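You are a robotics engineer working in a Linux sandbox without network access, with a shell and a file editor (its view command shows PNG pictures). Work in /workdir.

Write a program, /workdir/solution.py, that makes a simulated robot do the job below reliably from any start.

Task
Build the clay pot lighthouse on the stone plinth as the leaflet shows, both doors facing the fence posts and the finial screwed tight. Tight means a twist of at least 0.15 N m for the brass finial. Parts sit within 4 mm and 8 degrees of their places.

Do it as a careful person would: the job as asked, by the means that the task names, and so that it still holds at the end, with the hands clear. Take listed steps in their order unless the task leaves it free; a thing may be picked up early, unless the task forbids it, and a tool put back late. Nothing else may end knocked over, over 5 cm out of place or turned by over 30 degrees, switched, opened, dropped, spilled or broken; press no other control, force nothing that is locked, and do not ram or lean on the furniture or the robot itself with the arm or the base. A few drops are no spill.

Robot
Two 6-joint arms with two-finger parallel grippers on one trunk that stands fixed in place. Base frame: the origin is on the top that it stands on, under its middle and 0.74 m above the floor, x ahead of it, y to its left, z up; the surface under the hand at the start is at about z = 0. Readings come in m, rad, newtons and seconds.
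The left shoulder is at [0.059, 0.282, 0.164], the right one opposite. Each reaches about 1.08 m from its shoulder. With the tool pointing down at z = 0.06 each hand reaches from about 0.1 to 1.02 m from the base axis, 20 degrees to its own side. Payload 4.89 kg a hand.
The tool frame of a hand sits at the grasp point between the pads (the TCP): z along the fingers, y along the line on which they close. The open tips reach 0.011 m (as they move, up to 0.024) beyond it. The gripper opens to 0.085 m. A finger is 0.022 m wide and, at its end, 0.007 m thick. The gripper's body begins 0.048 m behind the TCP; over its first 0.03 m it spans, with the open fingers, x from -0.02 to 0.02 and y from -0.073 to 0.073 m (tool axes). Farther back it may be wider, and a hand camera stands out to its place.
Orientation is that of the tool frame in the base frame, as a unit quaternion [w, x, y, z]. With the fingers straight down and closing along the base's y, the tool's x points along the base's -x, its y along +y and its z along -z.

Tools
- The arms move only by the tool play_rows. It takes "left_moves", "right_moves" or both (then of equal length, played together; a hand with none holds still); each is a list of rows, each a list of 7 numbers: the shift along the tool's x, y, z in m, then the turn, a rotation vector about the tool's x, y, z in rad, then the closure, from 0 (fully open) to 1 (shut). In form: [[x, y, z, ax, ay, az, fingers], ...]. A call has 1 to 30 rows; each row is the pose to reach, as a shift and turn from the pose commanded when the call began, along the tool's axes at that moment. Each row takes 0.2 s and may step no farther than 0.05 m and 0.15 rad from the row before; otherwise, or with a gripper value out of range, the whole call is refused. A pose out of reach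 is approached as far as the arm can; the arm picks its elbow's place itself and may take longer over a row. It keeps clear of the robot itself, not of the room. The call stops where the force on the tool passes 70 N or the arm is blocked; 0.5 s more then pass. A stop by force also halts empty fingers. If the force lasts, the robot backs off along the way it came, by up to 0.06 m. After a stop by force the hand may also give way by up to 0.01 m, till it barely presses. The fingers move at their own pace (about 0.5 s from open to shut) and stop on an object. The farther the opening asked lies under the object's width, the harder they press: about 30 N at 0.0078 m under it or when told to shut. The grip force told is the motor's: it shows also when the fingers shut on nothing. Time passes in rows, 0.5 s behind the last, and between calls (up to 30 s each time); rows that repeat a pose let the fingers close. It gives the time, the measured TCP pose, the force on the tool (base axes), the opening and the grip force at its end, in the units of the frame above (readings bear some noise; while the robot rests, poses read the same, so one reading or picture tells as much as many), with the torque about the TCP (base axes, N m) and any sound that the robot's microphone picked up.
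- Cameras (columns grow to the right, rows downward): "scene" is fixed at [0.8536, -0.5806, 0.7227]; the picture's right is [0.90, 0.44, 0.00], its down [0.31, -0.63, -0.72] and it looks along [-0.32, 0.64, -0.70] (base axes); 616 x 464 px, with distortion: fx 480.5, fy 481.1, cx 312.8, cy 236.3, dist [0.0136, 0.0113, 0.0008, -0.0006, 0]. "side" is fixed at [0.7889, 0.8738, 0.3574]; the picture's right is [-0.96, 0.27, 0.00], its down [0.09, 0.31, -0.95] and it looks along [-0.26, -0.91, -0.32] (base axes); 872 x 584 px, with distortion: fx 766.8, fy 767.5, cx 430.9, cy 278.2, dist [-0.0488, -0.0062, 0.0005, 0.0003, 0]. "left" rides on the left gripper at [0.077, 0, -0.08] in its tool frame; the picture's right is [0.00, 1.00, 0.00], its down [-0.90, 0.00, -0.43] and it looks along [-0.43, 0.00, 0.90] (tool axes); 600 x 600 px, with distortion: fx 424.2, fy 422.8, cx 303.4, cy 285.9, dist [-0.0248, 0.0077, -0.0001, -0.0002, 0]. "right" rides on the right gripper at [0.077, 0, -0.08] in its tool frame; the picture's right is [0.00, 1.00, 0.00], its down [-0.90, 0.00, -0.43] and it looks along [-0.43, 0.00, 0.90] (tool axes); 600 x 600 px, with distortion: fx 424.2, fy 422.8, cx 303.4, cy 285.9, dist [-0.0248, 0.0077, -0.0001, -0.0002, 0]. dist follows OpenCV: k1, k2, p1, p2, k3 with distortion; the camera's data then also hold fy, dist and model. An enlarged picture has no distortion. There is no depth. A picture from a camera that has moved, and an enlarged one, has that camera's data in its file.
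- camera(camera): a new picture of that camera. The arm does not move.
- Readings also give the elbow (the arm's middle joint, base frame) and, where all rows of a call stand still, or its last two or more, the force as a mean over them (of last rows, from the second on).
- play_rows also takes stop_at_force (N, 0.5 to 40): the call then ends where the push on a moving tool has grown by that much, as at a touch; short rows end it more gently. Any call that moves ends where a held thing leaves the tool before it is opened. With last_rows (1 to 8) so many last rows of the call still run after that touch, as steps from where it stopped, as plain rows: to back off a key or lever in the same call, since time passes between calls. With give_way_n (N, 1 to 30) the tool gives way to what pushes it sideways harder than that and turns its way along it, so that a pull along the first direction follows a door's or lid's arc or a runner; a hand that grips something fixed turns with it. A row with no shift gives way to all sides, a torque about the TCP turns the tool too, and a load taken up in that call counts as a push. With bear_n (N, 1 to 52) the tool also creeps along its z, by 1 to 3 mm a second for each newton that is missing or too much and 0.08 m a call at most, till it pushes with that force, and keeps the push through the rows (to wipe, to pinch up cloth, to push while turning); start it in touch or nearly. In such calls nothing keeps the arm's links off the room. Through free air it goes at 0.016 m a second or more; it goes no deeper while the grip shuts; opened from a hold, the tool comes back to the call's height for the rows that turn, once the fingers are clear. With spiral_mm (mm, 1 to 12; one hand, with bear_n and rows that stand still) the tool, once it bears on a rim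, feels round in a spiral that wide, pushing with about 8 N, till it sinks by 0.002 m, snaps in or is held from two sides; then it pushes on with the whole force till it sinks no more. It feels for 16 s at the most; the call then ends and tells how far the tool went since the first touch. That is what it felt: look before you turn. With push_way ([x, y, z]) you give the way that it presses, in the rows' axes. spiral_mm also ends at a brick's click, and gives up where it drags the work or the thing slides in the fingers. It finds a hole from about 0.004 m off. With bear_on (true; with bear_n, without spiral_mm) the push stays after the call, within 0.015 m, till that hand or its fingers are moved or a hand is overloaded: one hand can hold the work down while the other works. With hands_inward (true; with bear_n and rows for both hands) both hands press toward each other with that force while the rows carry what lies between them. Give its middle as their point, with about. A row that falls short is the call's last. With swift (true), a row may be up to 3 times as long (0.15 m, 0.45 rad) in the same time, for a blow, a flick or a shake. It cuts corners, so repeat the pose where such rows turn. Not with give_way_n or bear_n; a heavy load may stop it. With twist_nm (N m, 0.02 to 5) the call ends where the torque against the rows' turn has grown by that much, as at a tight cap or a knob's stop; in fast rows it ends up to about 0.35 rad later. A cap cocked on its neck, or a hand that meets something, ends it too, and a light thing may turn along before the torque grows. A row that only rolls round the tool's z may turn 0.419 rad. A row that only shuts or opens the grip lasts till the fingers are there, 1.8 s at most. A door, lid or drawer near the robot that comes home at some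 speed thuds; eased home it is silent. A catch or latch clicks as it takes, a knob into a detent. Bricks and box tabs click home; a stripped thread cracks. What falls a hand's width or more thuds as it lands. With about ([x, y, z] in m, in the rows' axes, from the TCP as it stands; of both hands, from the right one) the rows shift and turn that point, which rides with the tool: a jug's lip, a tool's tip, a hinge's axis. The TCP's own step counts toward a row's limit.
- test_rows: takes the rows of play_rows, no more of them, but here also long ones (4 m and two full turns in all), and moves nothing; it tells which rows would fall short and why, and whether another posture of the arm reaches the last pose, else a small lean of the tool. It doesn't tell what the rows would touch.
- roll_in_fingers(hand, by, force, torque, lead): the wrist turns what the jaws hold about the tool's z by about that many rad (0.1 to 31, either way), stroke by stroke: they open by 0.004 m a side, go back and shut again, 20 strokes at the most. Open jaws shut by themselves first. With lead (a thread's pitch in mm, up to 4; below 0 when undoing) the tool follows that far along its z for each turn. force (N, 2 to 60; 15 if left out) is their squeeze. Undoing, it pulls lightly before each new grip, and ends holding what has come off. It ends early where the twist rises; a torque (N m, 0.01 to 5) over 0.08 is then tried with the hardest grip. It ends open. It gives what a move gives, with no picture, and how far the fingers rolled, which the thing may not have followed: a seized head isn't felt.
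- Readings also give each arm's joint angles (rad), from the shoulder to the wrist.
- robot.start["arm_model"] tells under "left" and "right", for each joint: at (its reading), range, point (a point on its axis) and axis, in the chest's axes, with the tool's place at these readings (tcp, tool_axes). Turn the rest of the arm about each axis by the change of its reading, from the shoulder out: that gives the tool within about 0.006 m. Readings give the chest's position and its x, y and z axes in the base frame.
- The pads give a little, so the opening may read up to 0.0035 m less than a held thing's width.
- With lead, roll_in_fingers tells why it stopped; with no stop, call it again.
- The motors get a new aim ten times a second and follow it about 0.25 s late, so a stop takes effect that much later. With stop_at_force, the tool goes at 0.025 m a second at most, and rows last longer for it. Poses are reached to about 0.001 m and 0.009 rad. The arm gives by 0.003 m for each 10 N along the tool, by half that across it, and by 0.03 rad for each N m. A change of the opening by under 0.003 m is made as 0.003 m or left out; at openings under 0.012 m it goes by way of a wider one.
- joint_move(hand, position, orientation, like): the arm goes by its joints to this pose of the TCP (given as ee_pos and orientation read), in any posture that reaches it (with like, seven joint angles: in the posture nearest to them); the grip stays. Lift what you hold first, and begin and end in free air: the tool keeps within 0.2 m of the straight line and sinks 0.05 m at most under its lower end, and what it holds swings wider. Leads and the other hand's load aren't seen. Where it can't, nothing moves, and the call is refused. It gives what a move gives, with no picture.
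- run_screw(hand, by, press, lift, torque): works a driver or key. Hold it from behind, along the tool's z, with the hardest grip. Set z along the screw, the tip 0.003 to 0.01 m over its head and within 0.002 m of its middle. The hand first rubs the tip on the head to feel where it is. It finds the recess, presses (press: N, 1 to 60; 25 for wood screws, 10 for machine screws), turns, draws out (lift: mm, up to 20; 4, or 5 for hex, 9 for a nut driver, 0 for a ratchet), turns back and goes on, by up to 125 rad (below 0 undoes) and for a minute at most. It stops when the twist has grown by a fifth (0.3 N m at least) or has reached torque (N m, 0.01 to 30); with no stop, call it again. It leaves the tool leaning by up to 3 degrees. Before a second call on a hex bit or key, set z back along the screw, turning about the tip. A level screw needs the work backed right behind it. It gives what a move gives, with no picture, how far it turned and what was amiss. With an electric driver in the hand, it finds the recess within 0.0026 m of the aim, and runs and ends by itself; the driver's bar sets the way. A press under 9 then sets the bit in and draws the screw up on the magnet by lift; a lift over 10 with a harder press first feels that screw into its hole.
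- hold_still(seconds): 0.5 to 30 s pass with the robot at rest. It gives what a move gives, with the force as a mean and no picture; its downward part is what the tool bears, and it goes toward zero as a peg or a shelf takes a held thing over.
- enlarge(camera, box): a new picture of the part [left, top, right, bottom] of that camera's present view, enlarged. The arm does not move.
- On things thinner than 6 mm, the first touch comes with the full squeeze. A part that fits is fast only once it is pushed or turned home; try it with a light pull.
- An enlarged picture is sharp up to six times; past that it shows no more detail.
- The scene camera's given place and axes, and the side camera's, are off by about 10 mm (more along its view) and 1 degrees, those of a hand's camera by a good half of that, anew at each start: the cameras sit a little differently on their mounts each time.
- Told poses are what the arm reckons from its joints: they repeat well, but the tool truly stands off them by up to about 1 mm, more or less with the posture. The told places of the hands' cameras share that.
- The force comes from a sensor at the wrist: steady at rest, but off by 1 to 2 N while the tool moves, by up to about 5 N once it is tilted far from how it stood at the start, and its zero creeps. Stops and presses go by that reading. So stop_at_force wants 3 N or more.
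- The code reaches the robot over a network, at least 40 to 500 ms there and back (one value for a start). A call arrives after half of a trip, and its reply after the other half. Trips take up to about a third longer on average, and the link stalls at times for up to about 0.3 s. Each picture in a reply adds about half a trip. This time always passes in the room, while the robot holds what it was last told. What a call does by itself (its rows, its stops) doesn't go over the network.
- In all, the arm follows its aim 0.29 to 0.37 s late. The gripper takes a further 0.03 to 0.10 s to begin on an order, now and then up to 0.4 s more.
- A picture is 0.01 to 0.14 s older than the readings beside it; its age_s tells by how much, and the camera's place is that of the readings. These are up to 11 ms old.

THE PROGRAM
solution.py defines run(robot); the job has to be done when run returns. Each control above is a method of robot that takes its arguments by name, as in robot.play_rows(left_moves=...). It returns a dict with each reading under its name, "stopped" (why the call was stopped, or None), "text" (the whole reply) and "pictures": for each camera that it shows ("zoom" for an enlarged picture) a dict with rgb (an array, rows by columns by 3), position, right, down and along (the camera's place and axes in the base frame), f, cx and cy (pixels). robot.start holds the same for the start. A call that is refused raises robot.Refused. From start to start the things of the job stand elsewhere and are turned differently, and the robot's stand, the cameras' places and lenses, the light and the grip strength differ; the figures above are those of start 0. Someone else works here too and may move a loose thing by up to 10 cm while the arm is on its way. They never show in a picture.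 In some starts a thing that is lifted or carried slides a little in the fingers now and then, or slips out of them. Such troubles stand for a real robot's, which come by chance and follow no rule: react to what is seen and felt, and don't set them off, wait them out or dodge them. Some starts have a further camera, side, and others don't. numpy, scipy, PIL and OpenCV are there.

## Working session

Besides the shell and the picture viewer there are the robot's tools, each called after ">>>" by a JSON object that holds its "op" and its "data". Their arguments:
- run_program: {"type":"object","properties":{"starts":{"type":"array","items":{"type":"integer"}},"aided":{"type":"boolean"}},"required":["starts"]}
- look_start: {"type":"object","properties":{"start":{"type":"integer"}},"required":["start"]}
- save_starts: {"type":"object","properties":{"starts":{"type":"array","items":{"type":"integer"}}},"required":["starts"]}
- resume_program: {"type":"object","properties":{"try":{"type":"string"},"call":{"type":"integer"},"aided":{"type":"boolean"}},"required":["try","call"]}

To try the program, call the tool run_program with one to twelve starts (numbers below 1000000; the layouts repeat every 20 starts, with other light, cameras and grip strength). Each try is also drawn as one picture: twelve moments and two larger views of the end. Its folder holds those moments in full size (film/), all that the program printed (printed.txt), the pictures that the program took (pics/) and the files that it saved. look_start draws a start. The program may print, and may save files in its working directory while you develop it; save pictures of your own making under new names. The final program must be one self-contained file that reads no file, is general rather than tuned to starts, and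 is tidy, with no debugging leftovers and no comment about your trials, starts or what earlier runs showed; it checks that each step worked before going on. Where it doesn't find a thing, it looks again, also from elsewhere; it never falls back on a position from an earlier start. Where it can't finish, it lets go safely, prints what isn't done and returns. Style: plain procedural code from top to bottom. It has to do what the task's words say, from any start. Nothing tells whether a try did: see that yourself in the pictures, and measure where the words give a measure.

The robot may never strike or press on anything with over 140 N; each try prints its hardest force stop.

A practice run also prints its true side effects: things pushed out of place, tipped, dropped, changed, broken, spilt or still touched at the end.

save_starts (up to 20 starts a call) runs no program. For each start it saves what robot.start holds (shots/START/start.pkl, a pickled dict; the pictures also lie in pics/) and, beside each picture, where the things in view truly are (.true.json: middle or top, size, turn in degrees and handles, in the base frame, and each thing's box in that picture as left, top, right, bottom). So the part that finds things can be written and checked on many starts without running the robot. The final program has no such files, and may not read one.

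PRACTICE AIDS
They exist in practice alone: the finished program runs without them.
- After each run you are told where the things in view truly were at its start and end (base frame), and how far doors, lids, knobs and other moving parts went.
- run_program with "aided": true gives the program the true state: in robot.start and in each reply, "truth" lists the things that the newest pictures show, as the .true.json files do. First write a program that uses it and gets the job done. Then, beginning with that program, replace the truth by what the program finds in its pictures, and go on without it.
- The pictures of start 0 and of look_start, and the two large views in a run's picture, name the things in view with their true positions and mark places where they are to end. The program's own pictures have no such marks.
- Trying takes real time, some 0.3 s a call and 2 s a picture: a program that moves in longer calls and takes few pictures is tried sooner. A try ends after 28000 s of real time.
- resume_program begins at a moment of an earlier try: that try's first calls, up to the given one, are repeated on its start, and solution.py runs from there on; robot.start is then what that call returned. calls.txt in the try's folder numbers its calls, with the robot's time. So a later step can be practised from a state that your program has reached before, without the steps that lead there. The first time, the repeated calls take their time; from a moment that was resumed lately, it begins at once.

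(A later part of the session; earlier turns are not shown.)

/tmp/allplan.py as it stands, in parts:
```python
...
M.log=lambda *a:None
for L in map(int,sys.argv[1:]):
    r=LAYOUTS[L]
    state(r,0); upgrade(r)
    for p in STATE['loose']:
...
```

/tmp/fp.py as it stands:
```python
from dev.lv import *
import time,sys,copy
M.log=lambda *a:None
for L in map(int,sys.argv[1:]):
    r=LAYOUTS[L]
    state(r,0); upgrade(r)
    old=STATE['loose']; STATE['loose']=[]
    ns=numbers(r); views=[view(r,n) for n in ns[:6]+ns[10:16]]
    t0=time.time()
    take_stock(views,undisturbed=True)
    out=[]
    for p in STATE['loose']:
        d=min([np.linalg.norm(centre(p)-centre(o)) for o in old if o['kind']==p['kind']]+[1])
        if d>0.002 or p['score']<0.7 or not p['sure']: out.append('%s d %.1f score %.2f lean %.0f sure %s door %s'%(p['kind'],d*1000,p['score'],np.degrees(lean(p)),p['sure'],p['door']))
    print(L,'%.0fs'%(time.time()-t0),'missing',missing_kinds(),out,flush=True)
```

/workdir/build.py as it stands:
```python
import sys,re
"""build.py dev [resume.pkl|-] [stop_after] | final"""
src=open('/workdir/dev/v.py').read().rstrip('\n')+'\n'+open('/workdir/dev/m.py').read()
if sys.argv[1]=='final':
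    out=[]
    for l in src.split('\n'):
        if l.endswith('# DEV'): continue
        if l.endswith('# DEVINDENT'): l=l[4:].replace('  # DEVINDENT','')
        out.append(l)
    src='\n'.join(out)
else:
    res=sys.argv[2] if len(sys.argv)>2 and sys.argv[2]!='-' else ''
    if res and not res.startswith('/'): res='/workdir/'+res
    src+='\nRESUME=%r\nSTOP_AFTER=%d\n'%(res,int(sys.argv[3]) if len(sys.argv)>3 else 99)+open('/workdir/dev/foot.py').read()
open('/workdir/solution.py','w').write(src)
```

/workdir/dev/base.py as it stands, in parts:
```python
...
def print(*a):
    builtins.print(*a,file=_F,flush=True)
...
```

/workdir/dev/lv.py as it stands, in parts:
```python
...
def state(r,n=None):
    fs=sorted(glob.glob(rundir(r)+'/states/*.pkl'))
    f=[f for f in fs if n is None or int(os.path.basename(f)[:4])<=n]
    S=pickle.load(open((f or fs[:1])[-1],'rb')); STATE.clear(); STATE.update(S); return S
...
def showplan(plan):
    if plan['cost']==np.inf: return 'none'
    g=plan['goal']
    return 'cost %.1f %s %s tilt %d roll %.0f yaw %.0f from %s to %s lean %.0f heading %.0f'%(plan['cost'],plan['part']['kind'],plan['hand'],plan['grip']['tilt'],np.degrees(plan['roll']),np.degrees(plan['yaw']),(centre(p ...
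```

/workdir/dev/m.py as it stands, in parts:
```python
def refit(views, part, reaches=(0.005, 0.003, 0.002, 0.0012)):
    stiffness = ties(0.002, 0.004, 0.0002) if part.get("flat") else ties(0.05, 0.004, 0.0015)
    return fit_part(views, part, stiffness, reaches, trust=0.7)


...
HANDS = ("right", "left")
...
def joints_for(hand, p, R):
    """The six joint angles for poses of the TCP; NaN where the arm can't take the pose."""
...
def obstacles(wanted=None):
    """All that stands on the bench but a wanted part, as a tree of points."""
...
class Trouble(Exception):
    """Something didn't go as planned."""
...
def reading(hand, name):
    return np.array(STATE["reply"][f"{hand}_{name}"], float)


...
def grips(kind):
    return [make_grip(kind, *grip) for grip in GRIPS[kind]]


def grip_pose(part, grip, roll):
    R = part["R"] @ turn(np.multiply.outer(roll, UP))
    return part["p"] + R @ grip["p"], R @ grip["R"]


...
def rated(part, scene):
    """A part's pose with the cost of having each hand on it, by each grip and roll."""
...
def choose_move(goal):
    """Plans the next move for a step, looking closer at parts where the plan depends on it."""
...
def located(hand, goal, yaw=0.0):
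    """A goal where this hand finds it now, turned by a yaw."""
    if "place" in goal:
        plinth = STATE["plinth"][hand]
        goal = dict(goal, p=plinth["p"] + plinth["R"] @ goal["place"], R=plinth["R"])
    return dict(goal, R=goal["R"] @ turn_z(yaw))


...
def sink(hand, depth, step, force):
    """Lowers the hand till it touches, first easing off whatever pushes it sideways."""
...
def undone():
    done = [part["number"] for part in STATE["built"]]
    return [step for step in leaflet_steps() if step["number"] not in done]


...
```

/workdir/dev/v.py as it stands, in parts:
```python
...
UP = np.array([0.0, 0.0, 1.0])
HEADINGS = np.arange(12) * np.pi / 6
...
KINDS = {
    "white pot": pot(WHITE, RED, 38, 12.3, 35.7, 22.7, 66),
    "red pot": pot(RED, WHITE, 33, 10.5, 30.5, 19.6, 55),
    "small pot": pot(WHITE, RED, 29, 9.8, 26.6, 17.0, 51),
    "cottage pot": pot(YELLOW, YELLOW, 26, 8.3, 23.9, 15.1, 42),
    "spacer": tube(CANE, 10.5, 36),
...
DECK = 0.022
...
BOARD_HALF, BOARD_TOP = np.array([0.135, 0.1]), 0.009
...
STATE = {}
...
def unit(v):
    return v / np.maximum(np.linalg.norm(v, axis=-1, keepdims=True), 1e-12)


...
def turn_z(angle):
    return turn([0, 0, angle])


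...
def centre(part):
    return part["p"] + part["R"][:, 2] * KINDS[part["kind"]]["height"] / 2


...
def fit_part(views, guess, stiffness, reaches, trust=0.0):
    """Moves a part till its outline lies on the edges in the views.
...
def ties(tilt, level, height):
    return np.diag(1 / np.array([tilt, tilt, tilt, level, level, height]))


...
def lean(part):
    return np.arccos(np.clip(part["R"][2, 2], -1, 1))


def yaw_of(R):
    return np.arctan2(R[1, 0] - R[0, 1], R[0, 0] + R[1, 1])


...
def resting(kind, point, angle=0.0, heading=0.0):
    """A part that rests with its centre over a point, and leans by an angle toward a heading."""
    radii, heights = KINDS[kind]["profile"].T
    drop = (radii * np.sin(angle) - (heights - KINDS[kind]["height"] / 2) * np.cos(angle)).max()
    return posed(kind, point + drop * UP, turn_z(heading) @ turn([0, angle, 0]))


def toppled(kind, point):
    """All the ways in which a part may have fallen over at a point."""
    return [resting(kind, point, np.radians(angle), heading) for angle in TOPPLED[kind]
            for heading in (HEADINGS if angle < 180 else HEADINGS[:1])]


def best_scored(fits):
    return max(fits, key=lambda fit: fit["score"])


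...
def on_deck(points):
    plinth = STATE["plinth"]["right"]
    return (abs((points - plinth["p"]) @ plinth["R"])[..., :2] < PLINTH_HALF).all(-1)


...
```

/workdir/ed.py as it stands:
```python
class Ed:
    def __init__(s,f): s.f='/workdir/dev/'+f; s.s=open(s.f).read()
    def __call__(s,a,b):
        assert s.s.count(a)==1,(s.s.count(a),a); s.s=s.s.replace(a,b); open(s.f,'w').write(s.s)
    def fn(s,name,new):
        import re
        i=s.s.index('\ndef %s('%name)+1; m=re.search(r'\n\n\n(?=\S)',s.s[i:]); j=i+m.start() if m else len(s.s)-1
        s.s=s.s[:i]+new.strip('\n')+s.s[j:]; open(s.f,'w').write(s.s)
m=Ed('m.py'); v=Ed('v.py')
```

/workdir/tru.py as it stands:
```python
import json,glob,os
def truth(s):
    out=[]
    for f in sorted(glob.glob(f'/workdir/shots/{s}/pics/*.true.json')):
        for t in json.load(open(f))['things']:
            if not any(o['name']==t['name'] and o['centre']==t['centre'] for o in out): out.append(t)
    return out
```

View /tmp/a.png

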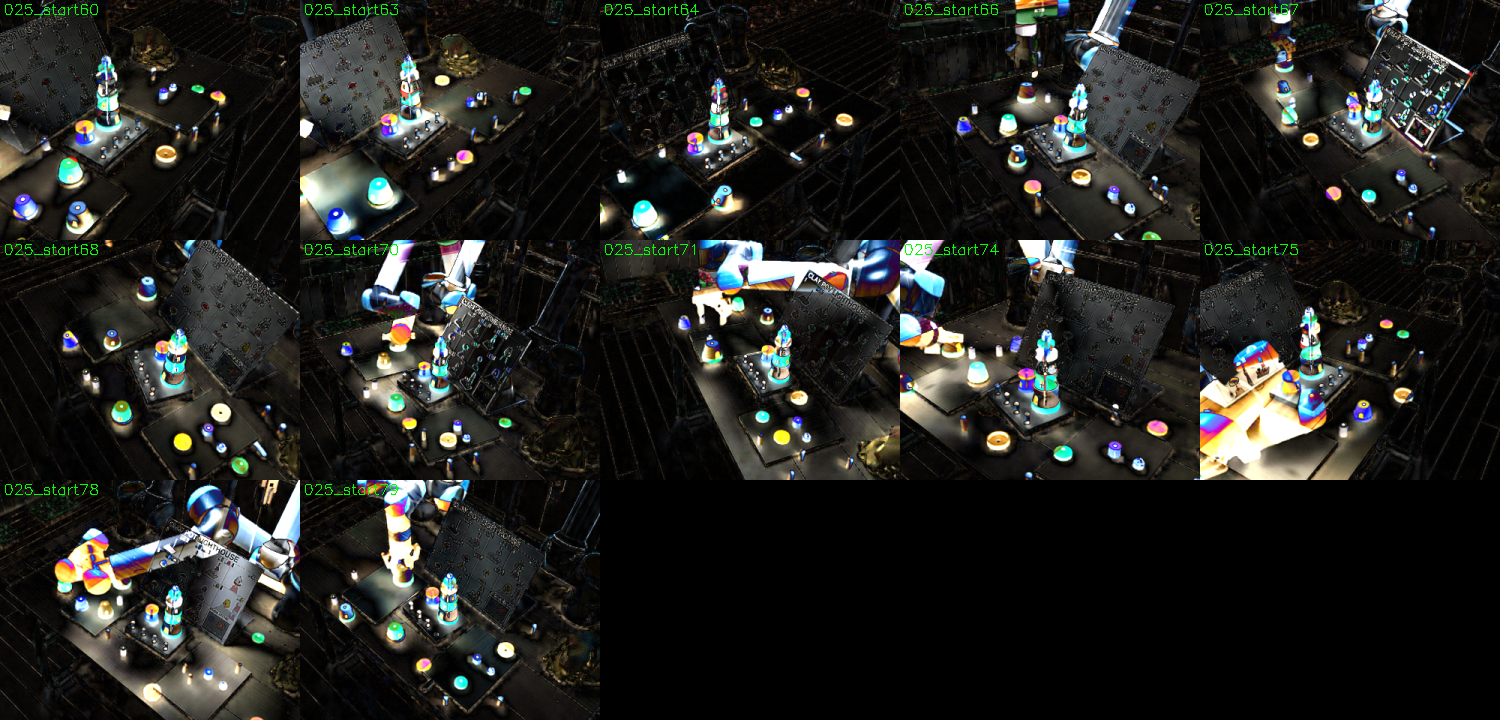

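```bash
cd /workdir && cat > /tmp/lev.py <<'EOF'
from dev.lv import *
from tru import truth
NAME={'white pot':'white tower pot','red pot':'red tower pot','small pot':'small tower pot','spacer':'cane spacer','saucer':'gallery saucer','bead':'lantern bead','finial':'brass finial','post':'fence post'}
KIND={NAME.get(k,k):k for k in KINDS}
for r in sorted(glob.glob('runs/01[789]_*')+glob.glob('runs/025_*')):
    r=r[5:]; L=int(r.split('start')[1])%20; state(r,0); T=truth(L)
    out=['%s %.0f s%.2f'%((b['p'][:2]*1000).round(),np.degrees(yaw_of(b['R'])),b['score']) for b in STATE['boards']]
    for t in T:
        if t['name'] not in KIND or t['tilt']>30: continue
        k=KIND[t['name']]; c=np.array(t['centre']); foot=c[2]-KINDS[k]['height']/2
        inside=max(-(abs((c-b['p'])@b['R'])[:2]-b['half']).max() for b in STATE['boards'])
        if (inside>0)!=(foot>0.0045) or abs(inside)<0.004: out.append('!! %s in %.1f foot %.1f tilt %.0f'%(k,inside*1000,foot*1000,t['tilt']))
    print(L,r,out)
EOF
python3 /tmp/lev.py | sort -n
```

```text
0 019_start20 ['[493. 297.] 1 s0.30', '[ 502. -195.] 1 s0.25', '!! spacer in 1.6 foot 9.0 tilt 0', '!! cottage roof in -21.9 foot 4.9 tilt 12']
0 025_start60 ['[493. 297.] 1 s0.28', '[ 502. -195.] 1 s0.26', '!! spacer in 1.6 foot 9.0 tilt 0', '!! cottage roof in -21.9 foot 4.9 tilt 12']
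1 019_start21 ['[502. 249.] 0 s0.29', '[ 517. -249.] 2 s0.23', '!! spacer in 2.7 foot 9.0 tilt 0', '!! small pot in -21.5 foot 4.5 tilt 11', '!! saucer in -1.0 foot 9.2 tilt 19']
2 018_start22 ['[499. 249.] 0 s0.30', '[ 520. -255.] 1 s0.25', '!! cottage pot in -1.2 foot 9.0 tilt 0']
3 017_start3 ['[520. 246.] 1 s0.30', '[ 517. -267.] -8 s0.27', '!! white pot in -13.3 foot 7.0 tilt 11', '!! small pot in -23.5 foot 4.5 tilt 11']
3 025_start63 ['[520. 243.] 1 s0.29', '[ 517. -267.] -8 s0.25', '!! white pot in -13.3 foot 7.0 tilt 11', '!! small pot in -23.5 foot 4.5 tilt 11']
4 017_start4 ['[499. 252.] 0 s0.26', '[ 499. -249.] 1 s0.26', '!! small pot in -16.0 foot 4.5 tilt 10']
4 019_start44 ['[502. 249.] 0 s0.29', '[ 499. -249.] 1 s0.27', '!! small pot in -16.0 foot 4.5 tilt 10', '!! post in 3.0 foot 9.0 tilt 0']
4 025_start64 ['[502. 249.] 0 s0.26', '[ 499. -252.] 1 s0.21', '!! spacer in 2.0 foot 9.0 tilt 0', '!! small pot in -16.0 foot 4.5 tilt 10', '!! post in 3.0 foot 9.0 tilt 0']
5 018_start25 ['[511. 261.] -6 s0.29', '[ 502. -258.] 0 s0.29', '!! small pot in -17.0 foot 5.5 tilt 13', '!! cottage pot in -11.0 foot 5.0 tilt 12']
6 018_start26 ['[499. 249.] 0 s0.28', '[ 502. -252.] 0 s0.27', '!! white pot in -12.0 foot 5.0 tilt 8', '!! saucer in 2.0 foot 9.2 tilt 0', '!! post in 3.0 foot 9.0 tilt 0']
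6 025_start66 ['[ 502. -252.] 0 s0.28', '[502. 249.] 0 s0.28', '!! white pot in -12.0 foot 5.0 tilt 8', '!! saucer in 2.0 foot 9.2 tilt 0', '!! post in -0.0 foot 9.0 tilt 0']
7 017_start7 ['[499. 351.] 0 s0.28', '[ 502. -150.] 0 s0.22', '!! red pot in -17.0 foot 5.5 tilt 11', '!! small pot in -23.0 foot 5.5 tilt 11']
7 019_start47 ['[502. 351.] 0 s0.31', '[ 499. -150.] 1 s0.23', '!! red pot in -21.0 foot 5.5 tilt 11', '!! small pot in -24.6 foot 5.5 tilt 11']
7 025_start67 ['[502. 351.] 0 s0.29', '[ 502. -150.] 0 s0.24', '!! red pot in -17.0 foot 5.5 tilt 11', '!! small pot in -23.0 foot 5.5 tilt 11']
8 018_start28 ['[502. 300.] 0 s0.30', '[ 493. -204.] 3 s0.30', '!! white pot in -25.1 foot 5.0 tilt 8']
8 019_start48 ['[499. 300.] 0 s0.31', '[ 493. -204.] 3 s0.30', '!! white pot in -25.1 foot 5.0 tilt 8']
8 025_start68 ['[ 493. -204.] 3 s0.29', '[499. 300.] 0 s0.28', '!! white pot in -25.1 foot 5.0 tilt 8']
9 018_start29 ['[502. 249.] 0 s0.33', '[ 499. -252.] 0 s0.30', '!! small pot in -21.0 foot 5.5 tilt 12', '!! lantern roof in -10.0 foot 6.0 tilt 20']
10 017_start10 ['[ 445. -165.] -4 s0.30', '[460. 333.] -5 s0.28']
10 025_start70 ['[460. 333.] -5 s0.28', '[ 445. -165.] -5 s0.28']
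11 018_start31 ['[ 517. -234.] -5 s0.28', '[502. 249.] 0 s0.26']
11 025_start71 ['[ 517. -234.] -5 s0.29', '[502. 249.] 0 s0.25']
12 018_start32 ['[502. 249.] 0 s0.28', '[ 490. -246.] 2 s0.26', '!! small pot in -21.3 foot 5.5 tilt 11', '!! lantern roof in -4.0 foot 7.0 tilt 21']
13 019_start33 ['[ 508. -189.] 1 s0.32', '[505. 288.] -2 s0.30', '!! saucer in -14.3 foot 6.2 tilt 12']
14 019_start34 ['[ 502. -246.] 0 s0.29', '[493. 255.] 3 s0.28', '!! small pot in -16.0 foot 5.5 tilt 13']
14 025_start74 ['[ 502. -246.] -1 s0.30', '[493. 255.] 3 s0.27', '!! small pot in -17.3 foot 5.5 tilt 13']
15 019_start35 ['[502. 357.] 3 s0.28', '[ 499. -150.] 1 s0.27', '!! small pot in -11.1 foot 5.5 tilt 13']
15 025_start75 ['[502. 354.] 3 s0.27', '[ 499. -150.] -1 s0.26', '!! small pot in -6.8 foot 5.5 tilt 13']
16 019_start36 ['[514. 258.] -3 s0.30', '[ 502. -261.] -4 s0.26', '!! white pot in -22.1 foot 5.0 tilt 9', '!! red pot in -24.5 foot 5.5 tilt 10', '!! saucer in -12.4 foot 6.2 tilt 14', '!! cottage pot in -13.3 foot 6.0 tilt 15']
17 019_start37 ['[499. 300.] 0 s0.28', '[ 529. -198.] 3 s0.26', '!! white pot in -29.3 foot 5.0 tilt 8']
18 019_start38 ['[517. 348.] 0 s0.29', '[ 502. -150.] 0 s0.28', '!! white pot in -0.0 foot 9.0 tilt 0', '!! saucer in -18.0 foot 5.2 tilt 12']
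18 025_start78 ['[ 502. -150.] 0 s0.30', '[517. 348.] 0 s0.28', '!! white pot in -0.0 foot 9.0 tilt 0', '!! saucer in -18.0 foot 5.2 tilt 12']
19 018_start39 ['[520. 288.] 0 s0.29', '[ 496. -171.] 1 s0.29', '!! cottage roof in -15.0 foot 5.9 tilt 16']
19 019_start59 ['[520. 288.] 0 s0.29', '[ 496. -171.] 1 s0.29', '!! cottage roof in -15.0 foot 5.9 tilt 16']
19 025_start79 ['[ 496. -174.] 1 s0.29', '[520. 288.] 0 s0.26', '!! cottage roof in -15.0 foot 5.9 tilt 16']
```

```bash
cd /workdir && python3 - <<'EOF'
from ed import *
m('''    spin, middle = new["R"] @ old["R"].T, old["p"]''','''    spin, middle = turn_z(yaw_of(new["R"] @ old["R"].T)), old["p"]''')
m.fn('settle','''
def settle(views, part):
    """Sets a part that stands on one of its ends flat on the wood or stone under it."""
    middle, angle = centre(part), np.pi * (lean(part) > np.pi / 2)
    if abs(lean(part) - angle) < min(0.003 / KINDS[part["kind"]]["radius"], 0.25):
        poses = [resting(part["kind"], np.r_[middle[:2], level], angle, yaw_of(part["R"]))
                 for level in levels_near(middle, 0.008)]
        flat = best_scored(refit(views, dict(part, **pose_, flat=True)) for pose_ in poses)
        if abs(centre(flat) - middle)[2] < 0.005 or flat["score"] > refit(views, part)["score"]:
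            return flat
    axis = part["R"][:, 2]
    across = unit(np.cross(axis, UP))
    return dict(part, R=np.c_[np.cross(across, axis), across, axis], flat=False)
''')
v('''def under_leaflet(point):''','''def levels_near(point, reach):
    """The heights that the stone or wood may have within reach of a point."""
    if on_deck(point):
        return [DECK]
    outside = min((abs((point - board["p"]) @ board["R"])[:2] - BOARD_HALF).max() for board in STATE["boards"])
    return [level for level, there in ((0.0, outside > -reach), (BOARD_TOP, outside < reach)) if there]


def under_leaflet(point):''')
v.fn('best_fit','''
def best_fit(views, kind, point, fallen):
    """The best pose of such a part about this point, standing or else fallen over."""
    wide, narrow = (0.012, 0.008, 0.005), (0.004, 0.003, 0.002, 0.002)
    radius, height = KINDS[kind]["radius"], KINDS[kind]["height"]
    ground = np.r_[point[:2], np.mean(levels_near(point, radius + 0.015))]
    guesses = toppled(kind, ground) if fallen else [resting(kind, ground)]
    if fallen and height > 3 * radius:
        guesses += [dict(guess, p=guess["p"] + 0.3 * height * guess["R"][:, 2]) for guess in guesses]
    elif not fallen and radius < 0.015:
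        guesses += [resting(kind, ground + 0.007 * turn_z(heading)[:, 0]) for heading in HEADINGS[::3]]
    tries = [fit_part(views, guess, ties(0.1, 0.01, 0.003), wide) for guess in guesses]
    tries = sorted(tries, key=lambda part: -part["score"])[:3]
    best = best_scored(fit_part(views, part, ties(0.1, 0.01, 0.003), narrow) for part in tries)
    return dict(best, score=best["score"] - 0.1 * fallen)
''')
m('''        part.update(other if other["score"] > seen["score"] + 0.03 else seen, flat=False)''','''        part.update(seen if seen["score"] > other["score"] + 0.03 else other, flat=False)''')
m('''(50, 28, -1, 3), (-50, 28, -1, 3), (90, 22, 5, 1), (-90, 22, 5, 1)],''','''(50, 28, -1, 3), (-50, 28, -1, 3), (90, 22, 5, 1), (-90, 22, 5, 1), (130, 16, -1, 3), (-130, 16, -1, 3)],''')
m('''(0.03, 0.2, 0.03, 0.006, 0.002, 0.006)''','''(0.03, 0.05, 0.03, 0.006, 0.002, 0.006)''')
EOF
python3 build.py dev; grep -h "screw" runs/025_*/trace.txt | cut -c13-260 | sed 's/[0-9.-]* [0-9.-]* [0-9.]*$//' | sort | uniq -c | sort -rn | head; grep -h "seat" runs/025_start71/trace.txt | head -60
```

```text
     12 screw the twist at the wrist rose to the torque asked for 
     12 screw None 
      7 screw the jaws are shut, and hold nothing 
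      1 screw the grip shut on nothing 
  59  155.4 seat [-0.9  0.7 49.6] [0. 0. 0.]
  60  158.5 seat [-0.   0.3 10.1] [-0.2  0.1  0.1]
  61  159.9 seat [-0.5 -0.6  5.2] [ 0.1  0.1 -0.1]
  62  163.0 seated [-0.4 -0.3  0.6] [-0.2  0.2  1.6]
  84  201.7 seat [ -0.2  -0.3 134.3] [-0.4  0.2  0.1]
  85  205.6 seat [-0.2  0.2 94.7] [-0.2  0.   0.3]
  86  208.8 seat [-0.  -0.3 54.3] [ 0.2 -0.3  0.2]
  87  212.1 seat [-0.   0.2 14.3] [-0.4  0.5 -0.5]
  88  213.7 seat [-0.   0.3  5.1] [0.  0.3 0.1]
  89  216.8 seated [ 0.6  0.  -0.3] [-0.3  0.1  1.2]
 113  259.4 seat [  0.1   0.4 129.7] [-0.5 -0.3 -0.4]
 114  263.3 seat [-0.1  0.6 89.9] [-0.4 -0.1 -0.1]
 115  266.5 seat [-0.1  0.4 50.1] [-0.4  0.2  0.1]
 116  269.7 seat [0.1 0.1 9.9] [-0.4 -0.4  0.2]
 117  271.2 seat [0.1 0.2 5.6] [-0.7  0.4  0.1]
 118  274.6 seated [ 0.   0.3 -1.4] [-0.1  0.5  0.9]
 142  315.0 seat [ 0.2  1.  94.5] [ 0.5  0.6 -0.2]
 143  318.9 seat [-0.3  1.3 54.5] [ 0.5  0.2 -0.6]
 144  322.2 seat [-0.4  1.  14.1] [ 0.2  0.8 -0.2]
 145  323.8 seat [-0.6  1.   5.5] [ 0.1  0.2 -0.4]
 146  326.6 seated [0.  0.9 0.4] [-0.2  0.   1. ]
 169  362.7 seat [-0.3  0.1 90. ] [-0.3  0.   0. ]
 170  366.6 seat [ 0.3 -0.1 49.7] [-0.2  0.   0.2]
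 171  369.8 seat [-0.1  0.3 10. ] [ 0.  -0.5  0.1]
 172  371.2 seat [0.  0.3 4.9] [ 0.2  0.2 -0.3]
 173  374.5 seated [ 0.3 -0.2 -1. ] [-0.3  0.5  0.6]
 197  415.3 seat [-0.6  0.3 53.3] [-0.3  0.  -0.1]
 198  419.2 seat [-0.5  0.4 12.6] [-0.3  0.  -0.6]
 199  420.7 seat [-0.4  0.3  7.3] [-0.4 -0.2  6.1]
 200  421.9 seat [-0.3  0.4  7.2] [-1.7 -0.8 13.2]
 202  424.4 seat [-0.4  0.3  7.1] [ 0.4  0.9 18.7]
 203  425.6 seat [-0.5  0.1  7.1] [-0.2  1.  25.8]
 204  426.9 seat [-0.4  0.1  7.1] [-0.3  0.7 32.2]
 215  446.9 seat [ 0.2 -0.4 53.9] [-0.6  0.3  0.3]
 216  450.8 seat [-0.  -0.2 13.9] [-0.3  0.4  0.4]
 217  452.5 seat [-0.2 -0.4  5.3] [-0.1  0.2  0.3]
 218  454.7 seated [-0.3  0.   3.2] [-0.4  0.3  1.9]
 218  454.7 seat [-0.3  0.   3.2] [-0.4  0.3  1.9]
 219  456.4 seated [-0.4  0.   3.1] [-0.1  0.4  1.8]
 219  456.4 seat [-0.4  0.   3.1] [-0.1  0.4  1.8]
 220  458.1 seated [-0.3  0.   3.1] [-0.1  0.4  1.7]
 244  499.5 seat [-0.5 -0.2 49.4] [-0.5  0.  -0.2]
 245  503.4 seat [-0.3 -0.2  9.1] [-0.2  0.5  0. ]
 246  504.8 seat [-0.5 -0.2  5. ] [-0.1  0.  -0.3]
 247  507.7 seated [-0.5 -0.4  0.9] [-0.2  0.4  0.7]
 271  547.8 seat [-0.4  0.7 44.5] [-0.2 -0.4 -0.4]
 272  551.5 seat [-0.1  0.3  5.2] [-0.2 -0.1 -0.4]
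 273  554.6 seated [-0.2  0.2  0.3] [-0.3  0.2  0.7]
 297  591.9 seat [ 0.  -0.  18.3] [ 0.3 -0.4  0.5]
 298  594.4 seat [ 0.2 -0.2  4.6] [0.1 0.  0.2]
 299  597.2 seated [-0.4 -0.   1. ] [0.3 0.1 1.1]
 352  805.0 seat [-0.2 -0.1 10.5] [ 0.4 -0.2 -0.3]
 353  807.2 seat [-0.1  0.1  5.1] [0.2 0.2 0. ]
 354  809.8 seated [-0.1 -0.   1.7] [-0.3  0.5  1. ]
 379  853.2 seat [ 0.2 -0.2  5.2] [ 0.2 -0.6  0.5]
 380  856.7 seated [ 0.  -0.1  1.1] [0.6 0.  1.5]
 404  899.0 seat [ 0.3 -0.1  5.7] [-0.4  0.4  0.1]
 405  902.9 seated [ 0.6 -0.3  0.3] [0.1 0.  0.8]
 454  995.0 seat [ 0.8 -0.1  6.6] [-0.5 -0.1 -0.2]
 455  999.1 seated [ 0.2 -0.4  0.3] [-0.5  0.   0.3]
```

```bash
cd /workdir && awk '$1>=180 && $1<=222' runs/025_start71/trace.txt | cut -c1-200; awk '$1>=196 && $1<=208' runs/025_start71/moves.txt | cut -c1-260; grep -l "hold nothing" runs/025_*/trace.txt; grep -B22 -A14 "shut on nothing" runs/025_*/trace.txt | cut -c1-220 | head -70
```

```text
 181  387.0 confirm small pot [0.1 0.4 0. ] lean 0.0 score 0.82
 183  389.5 confirm small pot [-0.2  0.2  0.2] lean 0.0 score 0.87
 185  393.1 confirm small pot [ 0.3 -0.1  0.6] lean 0.1 score 0.89
 187  397.1 gripped 47.4 48.3
 189  398.9 watch [-0.1  0.6  0. ] 0.04 0.89
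 192  405.9 held tight [ 0.4  0.1 -0. ] [0.1 0.3 0.2] 0.79 y 0.11
 192  405.9 held loose [ 0.9  0.1 -0.4] [0.1 0.6 0.2] 0.79 y 0.15
 193  405.9 watch [-0.1  0.6  0. ] 0.05 0.87
 193  405.9 track [0.1 0.8 0. ] 0.69 0.25
 196  415.3 thread [0. 0. 0.] [-0.6  0.3 -6.1] [-0.3  0.  -0.1]
 197  415.3 watch [-0.2  0.8  0. ] -0.11 0.85
 197  415.3 seat [-0.6  0.3 53.3] [-0.3  0.  -0.1]
 198  419.2 seat [-0.5  0.4 12.6] [-0.3  0.  -0.6]
 199  420.7 seat [-0.4  0.3  7.3] [-0.4 -0.2  6.1]
 200  421.9 seat [-0.3  0.4  7.2] [-1.7 -0.8 13.2]
 202  424.4 seat [-0.4  0.3  7.1] [ 0.4  0.9 18.7]
 203  425.6 seat [-0.5  0.1  7.1] [-0.2  1.  25.8]
 204  426.9 seat [-0.4  0.1  7.1] [-0.3  0.7 32.2]
 205  428.1 TROUBLE the arm fell short
 206  433.1 TROUBLE the arm fell short
 208  435.6 watch [-0.2  0.7  0. ] 0.00 0.89
 210  437.8 held tight [-0.1  0.3  0.5] [-0.1  0.7 -0.1] 0.39 y 0.30
 210  437.8 held loose [-4.   0.2  2.4] [0.1 3.6 0.2] 0.89 y 0.23
 211  437.8 watch [-0.2  0.7  0. ] 0.02 0.86
 211  437.8 track [0.5 0.8 0. ] 0.42 0.17
 214  446.9 thread [0. 0. 0.] [ 0.2 -0.4 -5.5] [-0.6  0.3  0.3]
 215  446.9 watch [-0.2  0.8  0. ] -0.11 0.90
 215  446.9 seat [ 0.2 -0.4 53.9] [-0.6  0.3  0.3]
 216  450.8 seat [-0.  -0.2 13.9] [-0.3  0.4  0.4]
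 217  452.5 seat [-0.2 -0.4  5.3] [-0.1  0.2  0.3]
 218  454.7 seated [-0.3  0.   3.2] [-0.4  0.3  1.9]
 218  454.7 seat [-0.3  0.   3.2] [-0.4  0.3  1.9]
 219  456.4 seated [-0.4  0.   3.1] [-0.1  0.4  1.8]
 219  456.4 seat [-0.4  0.   3.1] [-0.1  0.4  1.8]
 220  458.1 seated [-0.3  0.   3.1] [-0.1  0.4  1.7]
196 415.3 play_rows right 10 [442.8  37.2 212.4] F [2.6, -0.7, 0.2] T [-0.03, 0.08, -0.01] w 0.0445 34.5 [0.414, 0.649, 0.0, 1.15, 0.866, 1.002, 0.379] None
198 419.2 play_rows right 11 [442.9  37.3 171.7] F [2.6, -0.7, -0.3] T [-0.02, 0.14, -0.02] w 0.0445 34.4 [0.414, 0.677, 0.0, 1.21, 0.955, 1.002, 0.379] None
199 420.7 play_rows right 2 [443.1  37.2 166.4] F [2.5, -0.9, 6.4] T [0.05, 0.22, -0.04] w 0.0445 34.9 [0.414, 0.682, 0.0, 1.216, 0.963, 1.0, 0.377] None
200 421.9 play_rows right 1 [443.3  37.3 166.3] F [1.2, -1.5, 13.5] T [0.08, 0.31, -0.08] w 0.0445 34.8 [0.414, 0.684, 0.0, 1.215, 0.96, 1.0, 0.375] None
201 423.1 play_rows right 1 [443.2  36.9 166.3] F [2.2, 0.6, 13.5] T [0.12, 0.32, -0.05] w 0.0445 34.2 [0.412, 0.682, 0.0, 1.218, 0.962, 0.998, 0.372] None
202 424.4 play_rows right 1 [443.1  36.9 166.2] F [3.3, 0.2, 19.0] T [0.13, 0.31, -0.08] w 0.0445 34.5 [0.412, 0.681, 0.0, 1.22, 0.963, 0.998, 0.374] None
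203 425.6 play_rows right 1 [443.2  36.8 166.1] F [2.7, 0.3, 26.1] T [0.2, 0.36, -0.09] w 0.0445 34.2 [0.412, 0.682, 0.0, 1.218, 0.962, 0.997, 0.374] None
204 426.9 play_rows right 1 [443.3  36.8 166.1] F [2.6, 0.0, 32.5] T [0.16, 0.46, -0.06] w 0.0445 34.8 [0.412, 0.684, 0.0, 1.218, 0.96, 0.997, 0.374] None
205 428.1 play_rows right 1 [443.2  36.8 165.6] F [1.9, -0.1, 37.9] T [0.16, 0.62, -0.07] w 0.0448 34.8 [0.41, 0.688, 0.0, 1.215, 0.955, 0.995, 0.372] None
206 433.1 play_rows right 20 [440.7  36.9 253.3] F [2.8, -0.7, -0.9] T [-0.01, 0.22, -0.03] w 0.0445 34.5 [0.415, 0.625, 0.0, 1.084, 0.777, 1.002, 0.386] None
207 435.6 play_rows right 7 [440.8  36.7 284.8] F [2.4, -1.2, -0.9] T [0.04, 0.2, -0.1] w 0.0445 34.2 [0.415, 0.616, 0.0, 1.016, 0.7, 1.002, 0.386] None
runs/025_start74/trace.txt
runs/025_start74/trace.txt- 282  589.7 thread [0. 0. 0.] [-0.3 -0.2 -6. ] [-0.2 -0.1 -0.7]
runs/025_start74/trace.txt- 283  589.7 watch [ 0.5 -0.   0. ] -0.04 1.00
runs/025_start74/trace.txt- 283  589.7 seat [-0.3 -0.2 18.1] [-0.2 -0.1 -0.7]
runs/025_start74/trace.txt- 284  592.3 seat [-0.2 -0.3  5.3] [ 0.5 -0.4 -0.4]
runs/025_start74/trace.txt- 285  595.3 seated [-0.3 -0.2  0.7] [-0.3 -0.5  1. ]
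runs/025_start74/trace.txt- 289  600.6 watch [ 0.5 -0.1  0. ] -0.03 1.00
runs/025_start74/trace.txt- 290  600.6 track [ 0.1 -0.1  0. ] -0.01 0.97
runs/025_start74/trace.txt- 290  600.6 placed lantern roof [-0.3 -0.6  0.6] lean 0.4 score 0.88
runs/025_start74/trace.txt- 291  600.6 watch [0.5 0.  0. ] -0.01 1.00
runs/025_start74/trace.txt- 291  600.6 plan finial cost 2.2 left tilt 0 roll 225 yaw 15 [470.2 319.7   9. ] [453.   32.5 215.9]
runs/025_start74/trace.txt- 293  607.7 confirm finial [ 0.4  0.9 -0. ] lean 0.0 score 0.77
runs/025_start74/trace.txt- 295  610.3 confirm finial [ 0.1  0.  -0.1] lean 0.0 score 0.82
runs/025_start74/trace.txt- 297  613.8 confirm finial [-0.  -0.1 -0.1] lean 0.0 score 0.84
runs/025_start74/trace.txt- 299  617.4 gripped 23.6 24.0
runs/025_start74/trace.txt- 301  619.3 watch [ 0.5 -0.   0. ] -0.01 1.00
runs/025_start74/trace.txt- 303  624.2 held tight [-0.2 -0.1  0. ] [ 0.  -0.5  0. ] 0.82 y -0.04
runs/025_start74/trace.txt- 303  624.2 held loose [-0.5 -0.   3.2] [ -0.4 -13.4  -0.1] 0.93 y 0.00
runs/025_start74/trace.txt- 304  624.2 watch [0.6 0.  0. ] -0.03 1.00
runs/025_start74/trace.txt- 304  624.2 track [0.1 0.4 0. ] 0.00 1.00
runs/025_start74/trace.txt- 307  632.7 thread True [ 0.3  0.2 -3.8] [-0.3  0.2 -0.5]
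runs/025_start74/trace.txt- 308  634.2 thread False [ 0.1  0.  -4.3] [ 0.2  0.2 -0.5]
runs/025_start74/trace.txt- 309  634.2 watch [ 0.2 -0.3  0. ] 0.11 0.99
runs/025_start74/trace.txt: 310  712.1 STOP the grip shut on nothing
runs/025_start74/trace.txt: 310  712.1 screw the grip shut on nothing 15.586 19.7 0.25
runs/025_start74/trace.txt- 311  714.7 STOP the jaws are shut, and hold nothing
runs/025_start74/trace.txt- 312  717.4 STOP the jaws are shut, and hold nothing
runs/025_start74/trace.txt- 312  717.4 screw the jaws are shut, and hold nothing 0.0 19.7 0.25
runs/025_start74/trace.txt- 313  720.0 STOP the jaws are shut, and hold nothing
runs/025_start74/trace.txt- 314  722.6 STOP the jaws are shut, and hold nothing
runs/025_start74/trace.txt- 314  722.6 screw the jaws are shut, and hold nothing 0.0 19.7 0.25
runs/025_start74/trace.txt- 315  725.2 STOP the jaws are shut, and hold nothing
runs/025_start74/trace.txt- 316  727.8 STOP the jaws are shut, and hold nothing
runs/025_start74/trace.txt- 316  727.8 screw the jaws are shut, and hold nothing 0.0 19.7 0.25
runs/025_start74/trace.txt- 317  730.4 STOP the jaws are shut, and hold nothing
runs/025_start74/trace.txt- 318  733.0 STOP the jaws are shut, and hold nothing
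runs/025_start74/trace.txt- 318  733.0 screw the jaws are shut, and hold nothing 0.0 19.7 0.25
runs/025_start74/trace.txt- 319  735.6 STOP the jaws are shut, and hold nothing
runs/025_start74/trace.txt- 320  738.2 STOP the jaws are shut, and hold nothing
```

```bash
cd /workdir && python3 - <<'EOF'
from ed import *
m('''        if height < 0.007:
            sink(hand, height + 0.004, 0.0008, 5)''','''        if (reading(hand, "contact_force") - STATE["free"])[2] > 10:
            break
        if height < 0.007:
            sink(hand, height + 0.004, 0.0008, 5)''')
m('''            return
        if stopped and height >= 0.004:''','''            return
        if "nothing" in str(stopped):
            raise Trouble("the finial has left the fingers")
        if stopped and height >= 0.004:''')
EOF
python3 build.py dev; sed -i '/L==7 and/d' /tmp/allplan.py; awk '$1>=320 && $1<=380' runs/025_start74/trace.txt | cut -c1-200 | grep -v "hold nothing"; python3 - <<'EOF'
import re
s=open('/tmp/fp.py').read()
s=s.replace("for L in map(int,sys.argv[1:]):\n    r=LAYOUTS[L]\n","from tru import truth\nNAME={'white pot':'white tower pot','red pot':'red tower pot','small pot':'small tower pot','spacer':'cane spacer','saucer':'gallery saucer','bead':'lantern bead','finial':'brass finial','post':'fence post'}\nfor r in sys.argv[1:]:\n    r=r.replace('runs/',''); L=int(r.split('start')[1])%20\n")
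s=s.replace("for o in old if o['kind']==p['kind']]","for o in truth(L) if o['name']==NAME.get(p['kind'],p['kind'])]").replace("centre(p)-centre(o)","centre(p)-o['centre']").replace("d>0.002","d>0.003").replace("print(L,","print(r,").replace(" or not p['sure']","")
open('/tmp/fp.py','w').write(s)
EOF
(python3 /tmp/fp.py runs/025_start6* > /tmp/fp1.txt &  python3 /tmp/fp.py runs/025_start7* > /tmp/fp2.txt; wait); cat /tmp/fp1.txt /tmp/fp2.txt
```

```text
 325  751.3 TROUBLE the finial doesn't get tight
 329  756.8 watch [0.1 0.4 0. ] 0.07 1.00
 332  765.1 track [-0.3  0.7  0. ] 0.12 1.00
 332  765.1 placed finial [-0.6  0.9  0.7] lean 0.4 score 0.79
 333  765.1 watch [ 0.4 -0.1  0. ] -0.01 0.97
 333  765.1 plan finial cost 2.7 right tilt 0 roll 105 yaw 0 [452.1  34.6 216.6] [452.7  33.6 215.9]
 335  769.4 confirm finial [0.2 0.3 0. ] lean 0.4 score 0.88
 337  772.1 confirm finial [0.5 0.5 0.1] lean 0.4 score 0.87
 339  775.7 confirm finial [0.2 0.4 0.4] lean 0.4 score 0.80
 341  779.4 gripped 24.0 24.0
 343  842.0 STOP the twist at the wrist rose to the torque asked for
 343  842.0 screw the twist at the wrist rose to the torque asked for 14.783 -2.0 0.25
 347  847.2 watch [0.4 0.  0. ] 0.01 0.99
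 348  847.2 track [ 0.4 -0.1  0. ] -0.00 0.95
 348  847.2 placed finial [0.3 0.6 0. ] lean 0.4 score 0.89
 349  847.2 watch [0.  0.1 0. ] 0.04 0.99
 351  853.8 plan cottage pot cost 7.1 right tilt 40 roll 135 yaw -15 [ 253.5 -270.4    0.1] [ 484. -408.    0.]
 354  864.4 confirm cottage pot [0.4 1.3 0. ] lean 0.0 score 1.00
 356  867.0 confirm cottage pot [ 0.1 -0.   0.3] lean 0.1 score 0.97
 358  870.5 confirm cottage pot [ 0.2 -0.1  0.8] lean 0.2 score 0.97
 359  872.6 door 0.0 False
 360  874.8 gripped 43.5 46.7
 362  876.7 watch [0.1 0.  0. ] 0.10 0.99
 365  886.1 held tight [ 0.5  0.4 -0.4] [-0.1 -0.1 -0. ] 0.97 y 0.37
 365  886.1 held loose [ 0.6  0.4 -0.5] [-0.1 -0.2 -0.1] 0.94 y 0.39
 366  886.1 watch [-0.   0.1  0. ] 0.04 0.99
 367  888.9 seat [ 0.2 -0.3 50.5] [0. 0. 0.]
 368  892.2 seat [0.1 0.  9.7] [-0.9  0.3 -0.2]
 369  893.7 seat [-0.3  0.   5. ] [-1.1 -0.2 -0.5]
 370  896.3 seated [ 0.  -0.   2.1] [-0.4  0.   0.4]
 374  901.7 confirm cottage pot [-0.3 -0.8  0. ] lean 0.0 score 1.00
 375  901.7 watch [0.1 0.1 0. ] 0.05 0.99
 375  901.7 plan cottage pot cost 1.8 right tilt 60 roll 345 yaw 0 [ 483.7 -408.8    0. ] [427.  -57.9  22. ]
 378  911.9 confirm cottage pot [0.6 0.7 0.1] lean 0.0 score 0.81
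 380  914.6 confirm cottage pot [ 0.3 -0.1  0.2] lean 0.1 score 0.83
025_start60 4s missing [] []
025_start63 6s missing [] []
025_start64 7s missing [] []
025_start66 6s missing [] []
025_start67 4s missing [] ['red pot d 3.5 score 0.89 lean 9 sure False door False']
025_start68 5s missing [] []
025_start70 5s missing [] []
025_start71 5s missing [] []
025_start74 5s missing [] []
025_start75 4s missing [] ['small pot d 3.1 score 0.99 lean 11 sure False door False']
025_start78 4s missing [] []
025_start79 5s missing [] []
```

```bash
cd /workdir && (python3 /tmp/fp.py runs/01[78]_* > /tmp/fp1.txt &  python3 /tmp/fp.py runs/019_* > /tmp/fp2.txt; wait); cat /tmp/fp1.txt /tmp/fp2.txt; awk '$1>=470' runs/025_start67/trace.txt | cut -c1-220 | head -70; ls runs/025_start67/states | tail -12
```

```text
017_start10 5s missing [] []
017_start3 6s missing [] []
017_start4 6s missing [] []
017_start7 4s missing [] ['red pot d 3.0 score 0.87 lean 10 sure False door False']
018_start22 4s missing [] []
018_start25 4s missing [] []
018_start26 6s missing [] []
018_start28 5s missing [] []
018_start29 5s missing [] []
018_start31 5s missing [] []
018_start32 26s missing [] []
018_start39 6s missing [] []
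019_start20 3s missing [] []
019_start21 4s missing [] []
019_start33 4s missing [] []
019_start34 12s missing [] ['red pot d 1.1 score 0.68 lean 0 sure True door False', 'small pot d 3.4 score 0.93 lean 11 sure False door False']
019_start35 4s missing [] []
019_start36 4s missing [] ['cottage pot d 3.2 score 0.88 lean 12 sure False door False']
019_start37 4s missing [] ['white pot d 3.3 score 0.95 lean 7 sure False door False']
019_start38 4s missing [] []
019_start44 16s missing [] []
019_start47 6s missing [] []
019_start48 6s missing [] []
019_start59 7s missing [] []
 470  852.0 watch [-0.1 -1.2  0. ] -0.04 0.92
 470  852.0 seat [-0.1 -0.4  6.2] [-0.1 -0.1 -0.1]
 471  855.2 seated [-0.   0.   0.2] [0.3 0.2 0.9]
 475  859.3 watch [ 0.1 -1.2  0. ] 0.06 0.90
 476  859.3 track [-0.5 -0.5  0. ] 0.08 0.84
 476  859.3 placed post [-0.6 -0.6  0. ] lean 0.1 score 0.70
 477  859.3 watch [ 0.1 -1.2  0. ] 0.00 0.93
 477  859.3 plan post cost 37.0 left tilt 40 roll 270 yaw -225 [548.9 574.4   0. ] [512.5 120.6  10. ]
 480  877.1 confirm post [-0.1 -0.4 -0. ] lean 0.0 score 0.89
 482  878.8 confirm post [ 0.  0. -0.] lean 0.1 score 0.87
 484  881.5 confirm post [ 0.1 -0.1  0. ] lean 0.1 score 0.87
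 486  883.9 gripped 13.6 14.0
 488  885.4 watch [ 0.  -1.2  0. ] 0.05 0.91
 491  894.2 held tight [ 0.1  0.1 -0.1] [0. 0. 0.] 0.79 y 0.11
 491  894.2 held loose [ 0.7  0.3 -1.1] [-0.3 -0.4 -0.3] 0.76 y 0.30
 492  894.2 watch [-0.  -1.2  0. ] -0.03 0.93
 492  894.2 track [-0.2 -0.2  0. ] 0.14 0.90
 495  900.0 thread [0. 0. 0.] [ 0.3  0.1 -5.5] [ 0.4 -0.4 -0.1]
 496  900.0 watch [ 0.2 -1.   0. ] -0.14 0.90
 496  900.0 seat [0.3 0.1 6.5] [ 0.4 -0.4 -0.1]
 497  903.4 seated [0.1 0.3 0.1] [0.1 0.  1.1]
 501  907.4 watch [ 0.2 -1.   0. ] -0.10 0.84
 502  907.4 track [0.1 0.4 0. ] -0.03 0.81
 502  907.4 placed post [ 0.1  0.4 -0.1] lean 0.4 score 0.63
 503  907.4 watch [ 0.3 -1.   0. ] -0.21 0.88
 503  907.4 TROUBLE there is no room to take the post
 504  907.4 watch [ 0.2 -1.   0. ] -0.11 0.87
 505  907.4 watch [ 0.3 -1.1  0. ] -0.11 0.89
 505  907.4 TROUBLE there is no room to take the post
 506  907.4 watch [ 0.3 -1.1  0. ] -0.14 0.90
 507  907.4 watch [ 0.4 -1.1  0. ] -0.12 0.88
 507  907.4 TROUBLE there is no room to take the post
 508  907.4 watch [ 0.4 -1.   0. ] -0.11 0.88
 509  907.4 watch [ 0.3 -1.1  0. ] -0.18 0.89
 509  907.4 TROUBLE there is no room to take the post
 510  907.4 watch [ 0.2 -1.   0. ] -0.14 0.88
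 511  907.4 watch [ 0.2 -1.   0. ] -0.19 0.90
 511  907.4 TROUBLE there is no room to take the post
 512  907.4 watch [ 0.3 -1.1  0. ] -0.14 0.89
 513  907.4 watch [ 0.3 -1.   0. ] -0.13 0.88
 513  907.4 TROUBLE there is no room to take the post
 514  907.4 watch [ 0.3 -1.   0. ] -0.19 0.89
 515  907.4 watch [ 0.2 -1.   0. ] -0.14 0.87
 515  907.4 TROUBLE there is no room to take the post
 516  907.4 watch [ 0.3 -1.1  0. ] -0.14 0.88
 517  907.4 watch [ 0.3 -1.   0. ] -0.15 0.89
 517  907.4 TROUBLE there is no room to take the post
 518  907.4 watch [ 0.4 -1.1  0. ] -0.11 0.89
 519  907.4 watch [ 0.3 -1.1  0. ] -0.16 0.89
 519  907.4 TROUBLE there is no room to take the post
 520  907.4 watch [ 0.3 -1.1  0. ] -0.11 0.89
 521  907.4 watch [ 0.3 -1.1  0. ] -0.12 0.89
 521  907.4 TROUBLE there is no room to take the post
 522  907.4 watch [ 0.3 -1.1  0. ] -0.10 0.88
 523  907.4 watch [ 0.3 -1.   0. ] -0.16 0.89
 523  907.4 TROUBLE there is no room to take the post
 524  907.4 watch [ 0.3 -1.1  0. ] -0.13 0.91
 525  907.4 watch [ 0.3 -1.1  0. ] -0.12 0.88
 525  907.4 TROUBLE there is no room to take the post
 526  907.4 watch [ 0.3 -1.1  0. ] -0.11 0.88
 527  907.4 watch [ 0.3 -1.1  0. ] -0.17 0.89
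 527  907.4 TROUBLE there is no room to take the post
 528  907.4 watch [ 0.3 -1.1  0. ] -0.12 0.90
 529  907.4 watch [ 0.2 -1.1  0. ] -0.14 0.89
 529  907.4 TROUBLE there is no room to take the post
 530  907.4 watch [ 0.2 -1.   0. ] -0.14 0.89
 531  907.4 watch [ 0.3 -1.1  0. ] -0.12 0.90
 531  907.4 TROUBLE there is no room to take the post
 532  907.4 watch [ 0.3 -1.   0. ] -0.16 0.88
0521_step.pkl
0522_step.pkl
0523_step.pkl
0524_step.pkl
0525_step.pkl
0526_step.pkl
0527_step.pkl
0528_step.pkl
0529_step.pkl
0530_step.pkl
0531_step.pkl
0533_end.pkl
```

```bash
cd /workdir && cat > /tmp/t.py <<'EOF'
from dev.lv import *
import time
state('025_start67',503); STATE['failed']=[]
p=STATE['loose'][0]; print(p['kind'],centre(p)*1000,np.degrees(lean(p)),p['R'][:,2],p['sure'], STATE['leaflet']['p'], np.degrees(yaw_of(STATE['leaflet']['R'])))
sc=obstacles(p); r=rated(p,sc)
for h in range(2):
    for g,grip in enumerate(grips('post')):
        if r['costs'][h,g].min()<np.inf: print(HANDS[h],grip['tilt'],'%.1f'%r['costs'][h,g].min(),r['costs'][h,g].argmin()*15)
t=time.time(); plan=M.choose_move(located('right',undone()[0])); print(showplan(plan),time.time()-t)
p_,R=grip_pose(plan['part'],plan['grip'],plan['roll']); q=joints_for(plan['hand'],p_,R); print(q.round(2),STATE['leaflet gaps'][plan['hand']](q[None,:2])[0]*1000)
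EOF
python3 /tmp/t.py
```

```text
post [589.2 472.2   7.1] 103.80723285303739 [ 0.   1.  -0.2] True [0.3 0.1 0. ] 3.305547032484763
left 130 14.1 0
left -130 14.1 180Traceback (most recent call last):
  File "/tmp/t.py", line 9, in <module>
    t=time.time(); plan=M.choose_move(located('right',undone()[0])); print(showplan(plan),time.time()-t)
                        ~~~~~~~~~~~~~^^^^^^^^^^^^^^^^^^^^^^^^^^^^^^
  File "/workdir/solution.py", line 1500, in choose_move
    raise Trouble(f"there is no room to take the {goal['kind']}")
solution.Trouble: there is no room to take the post
```

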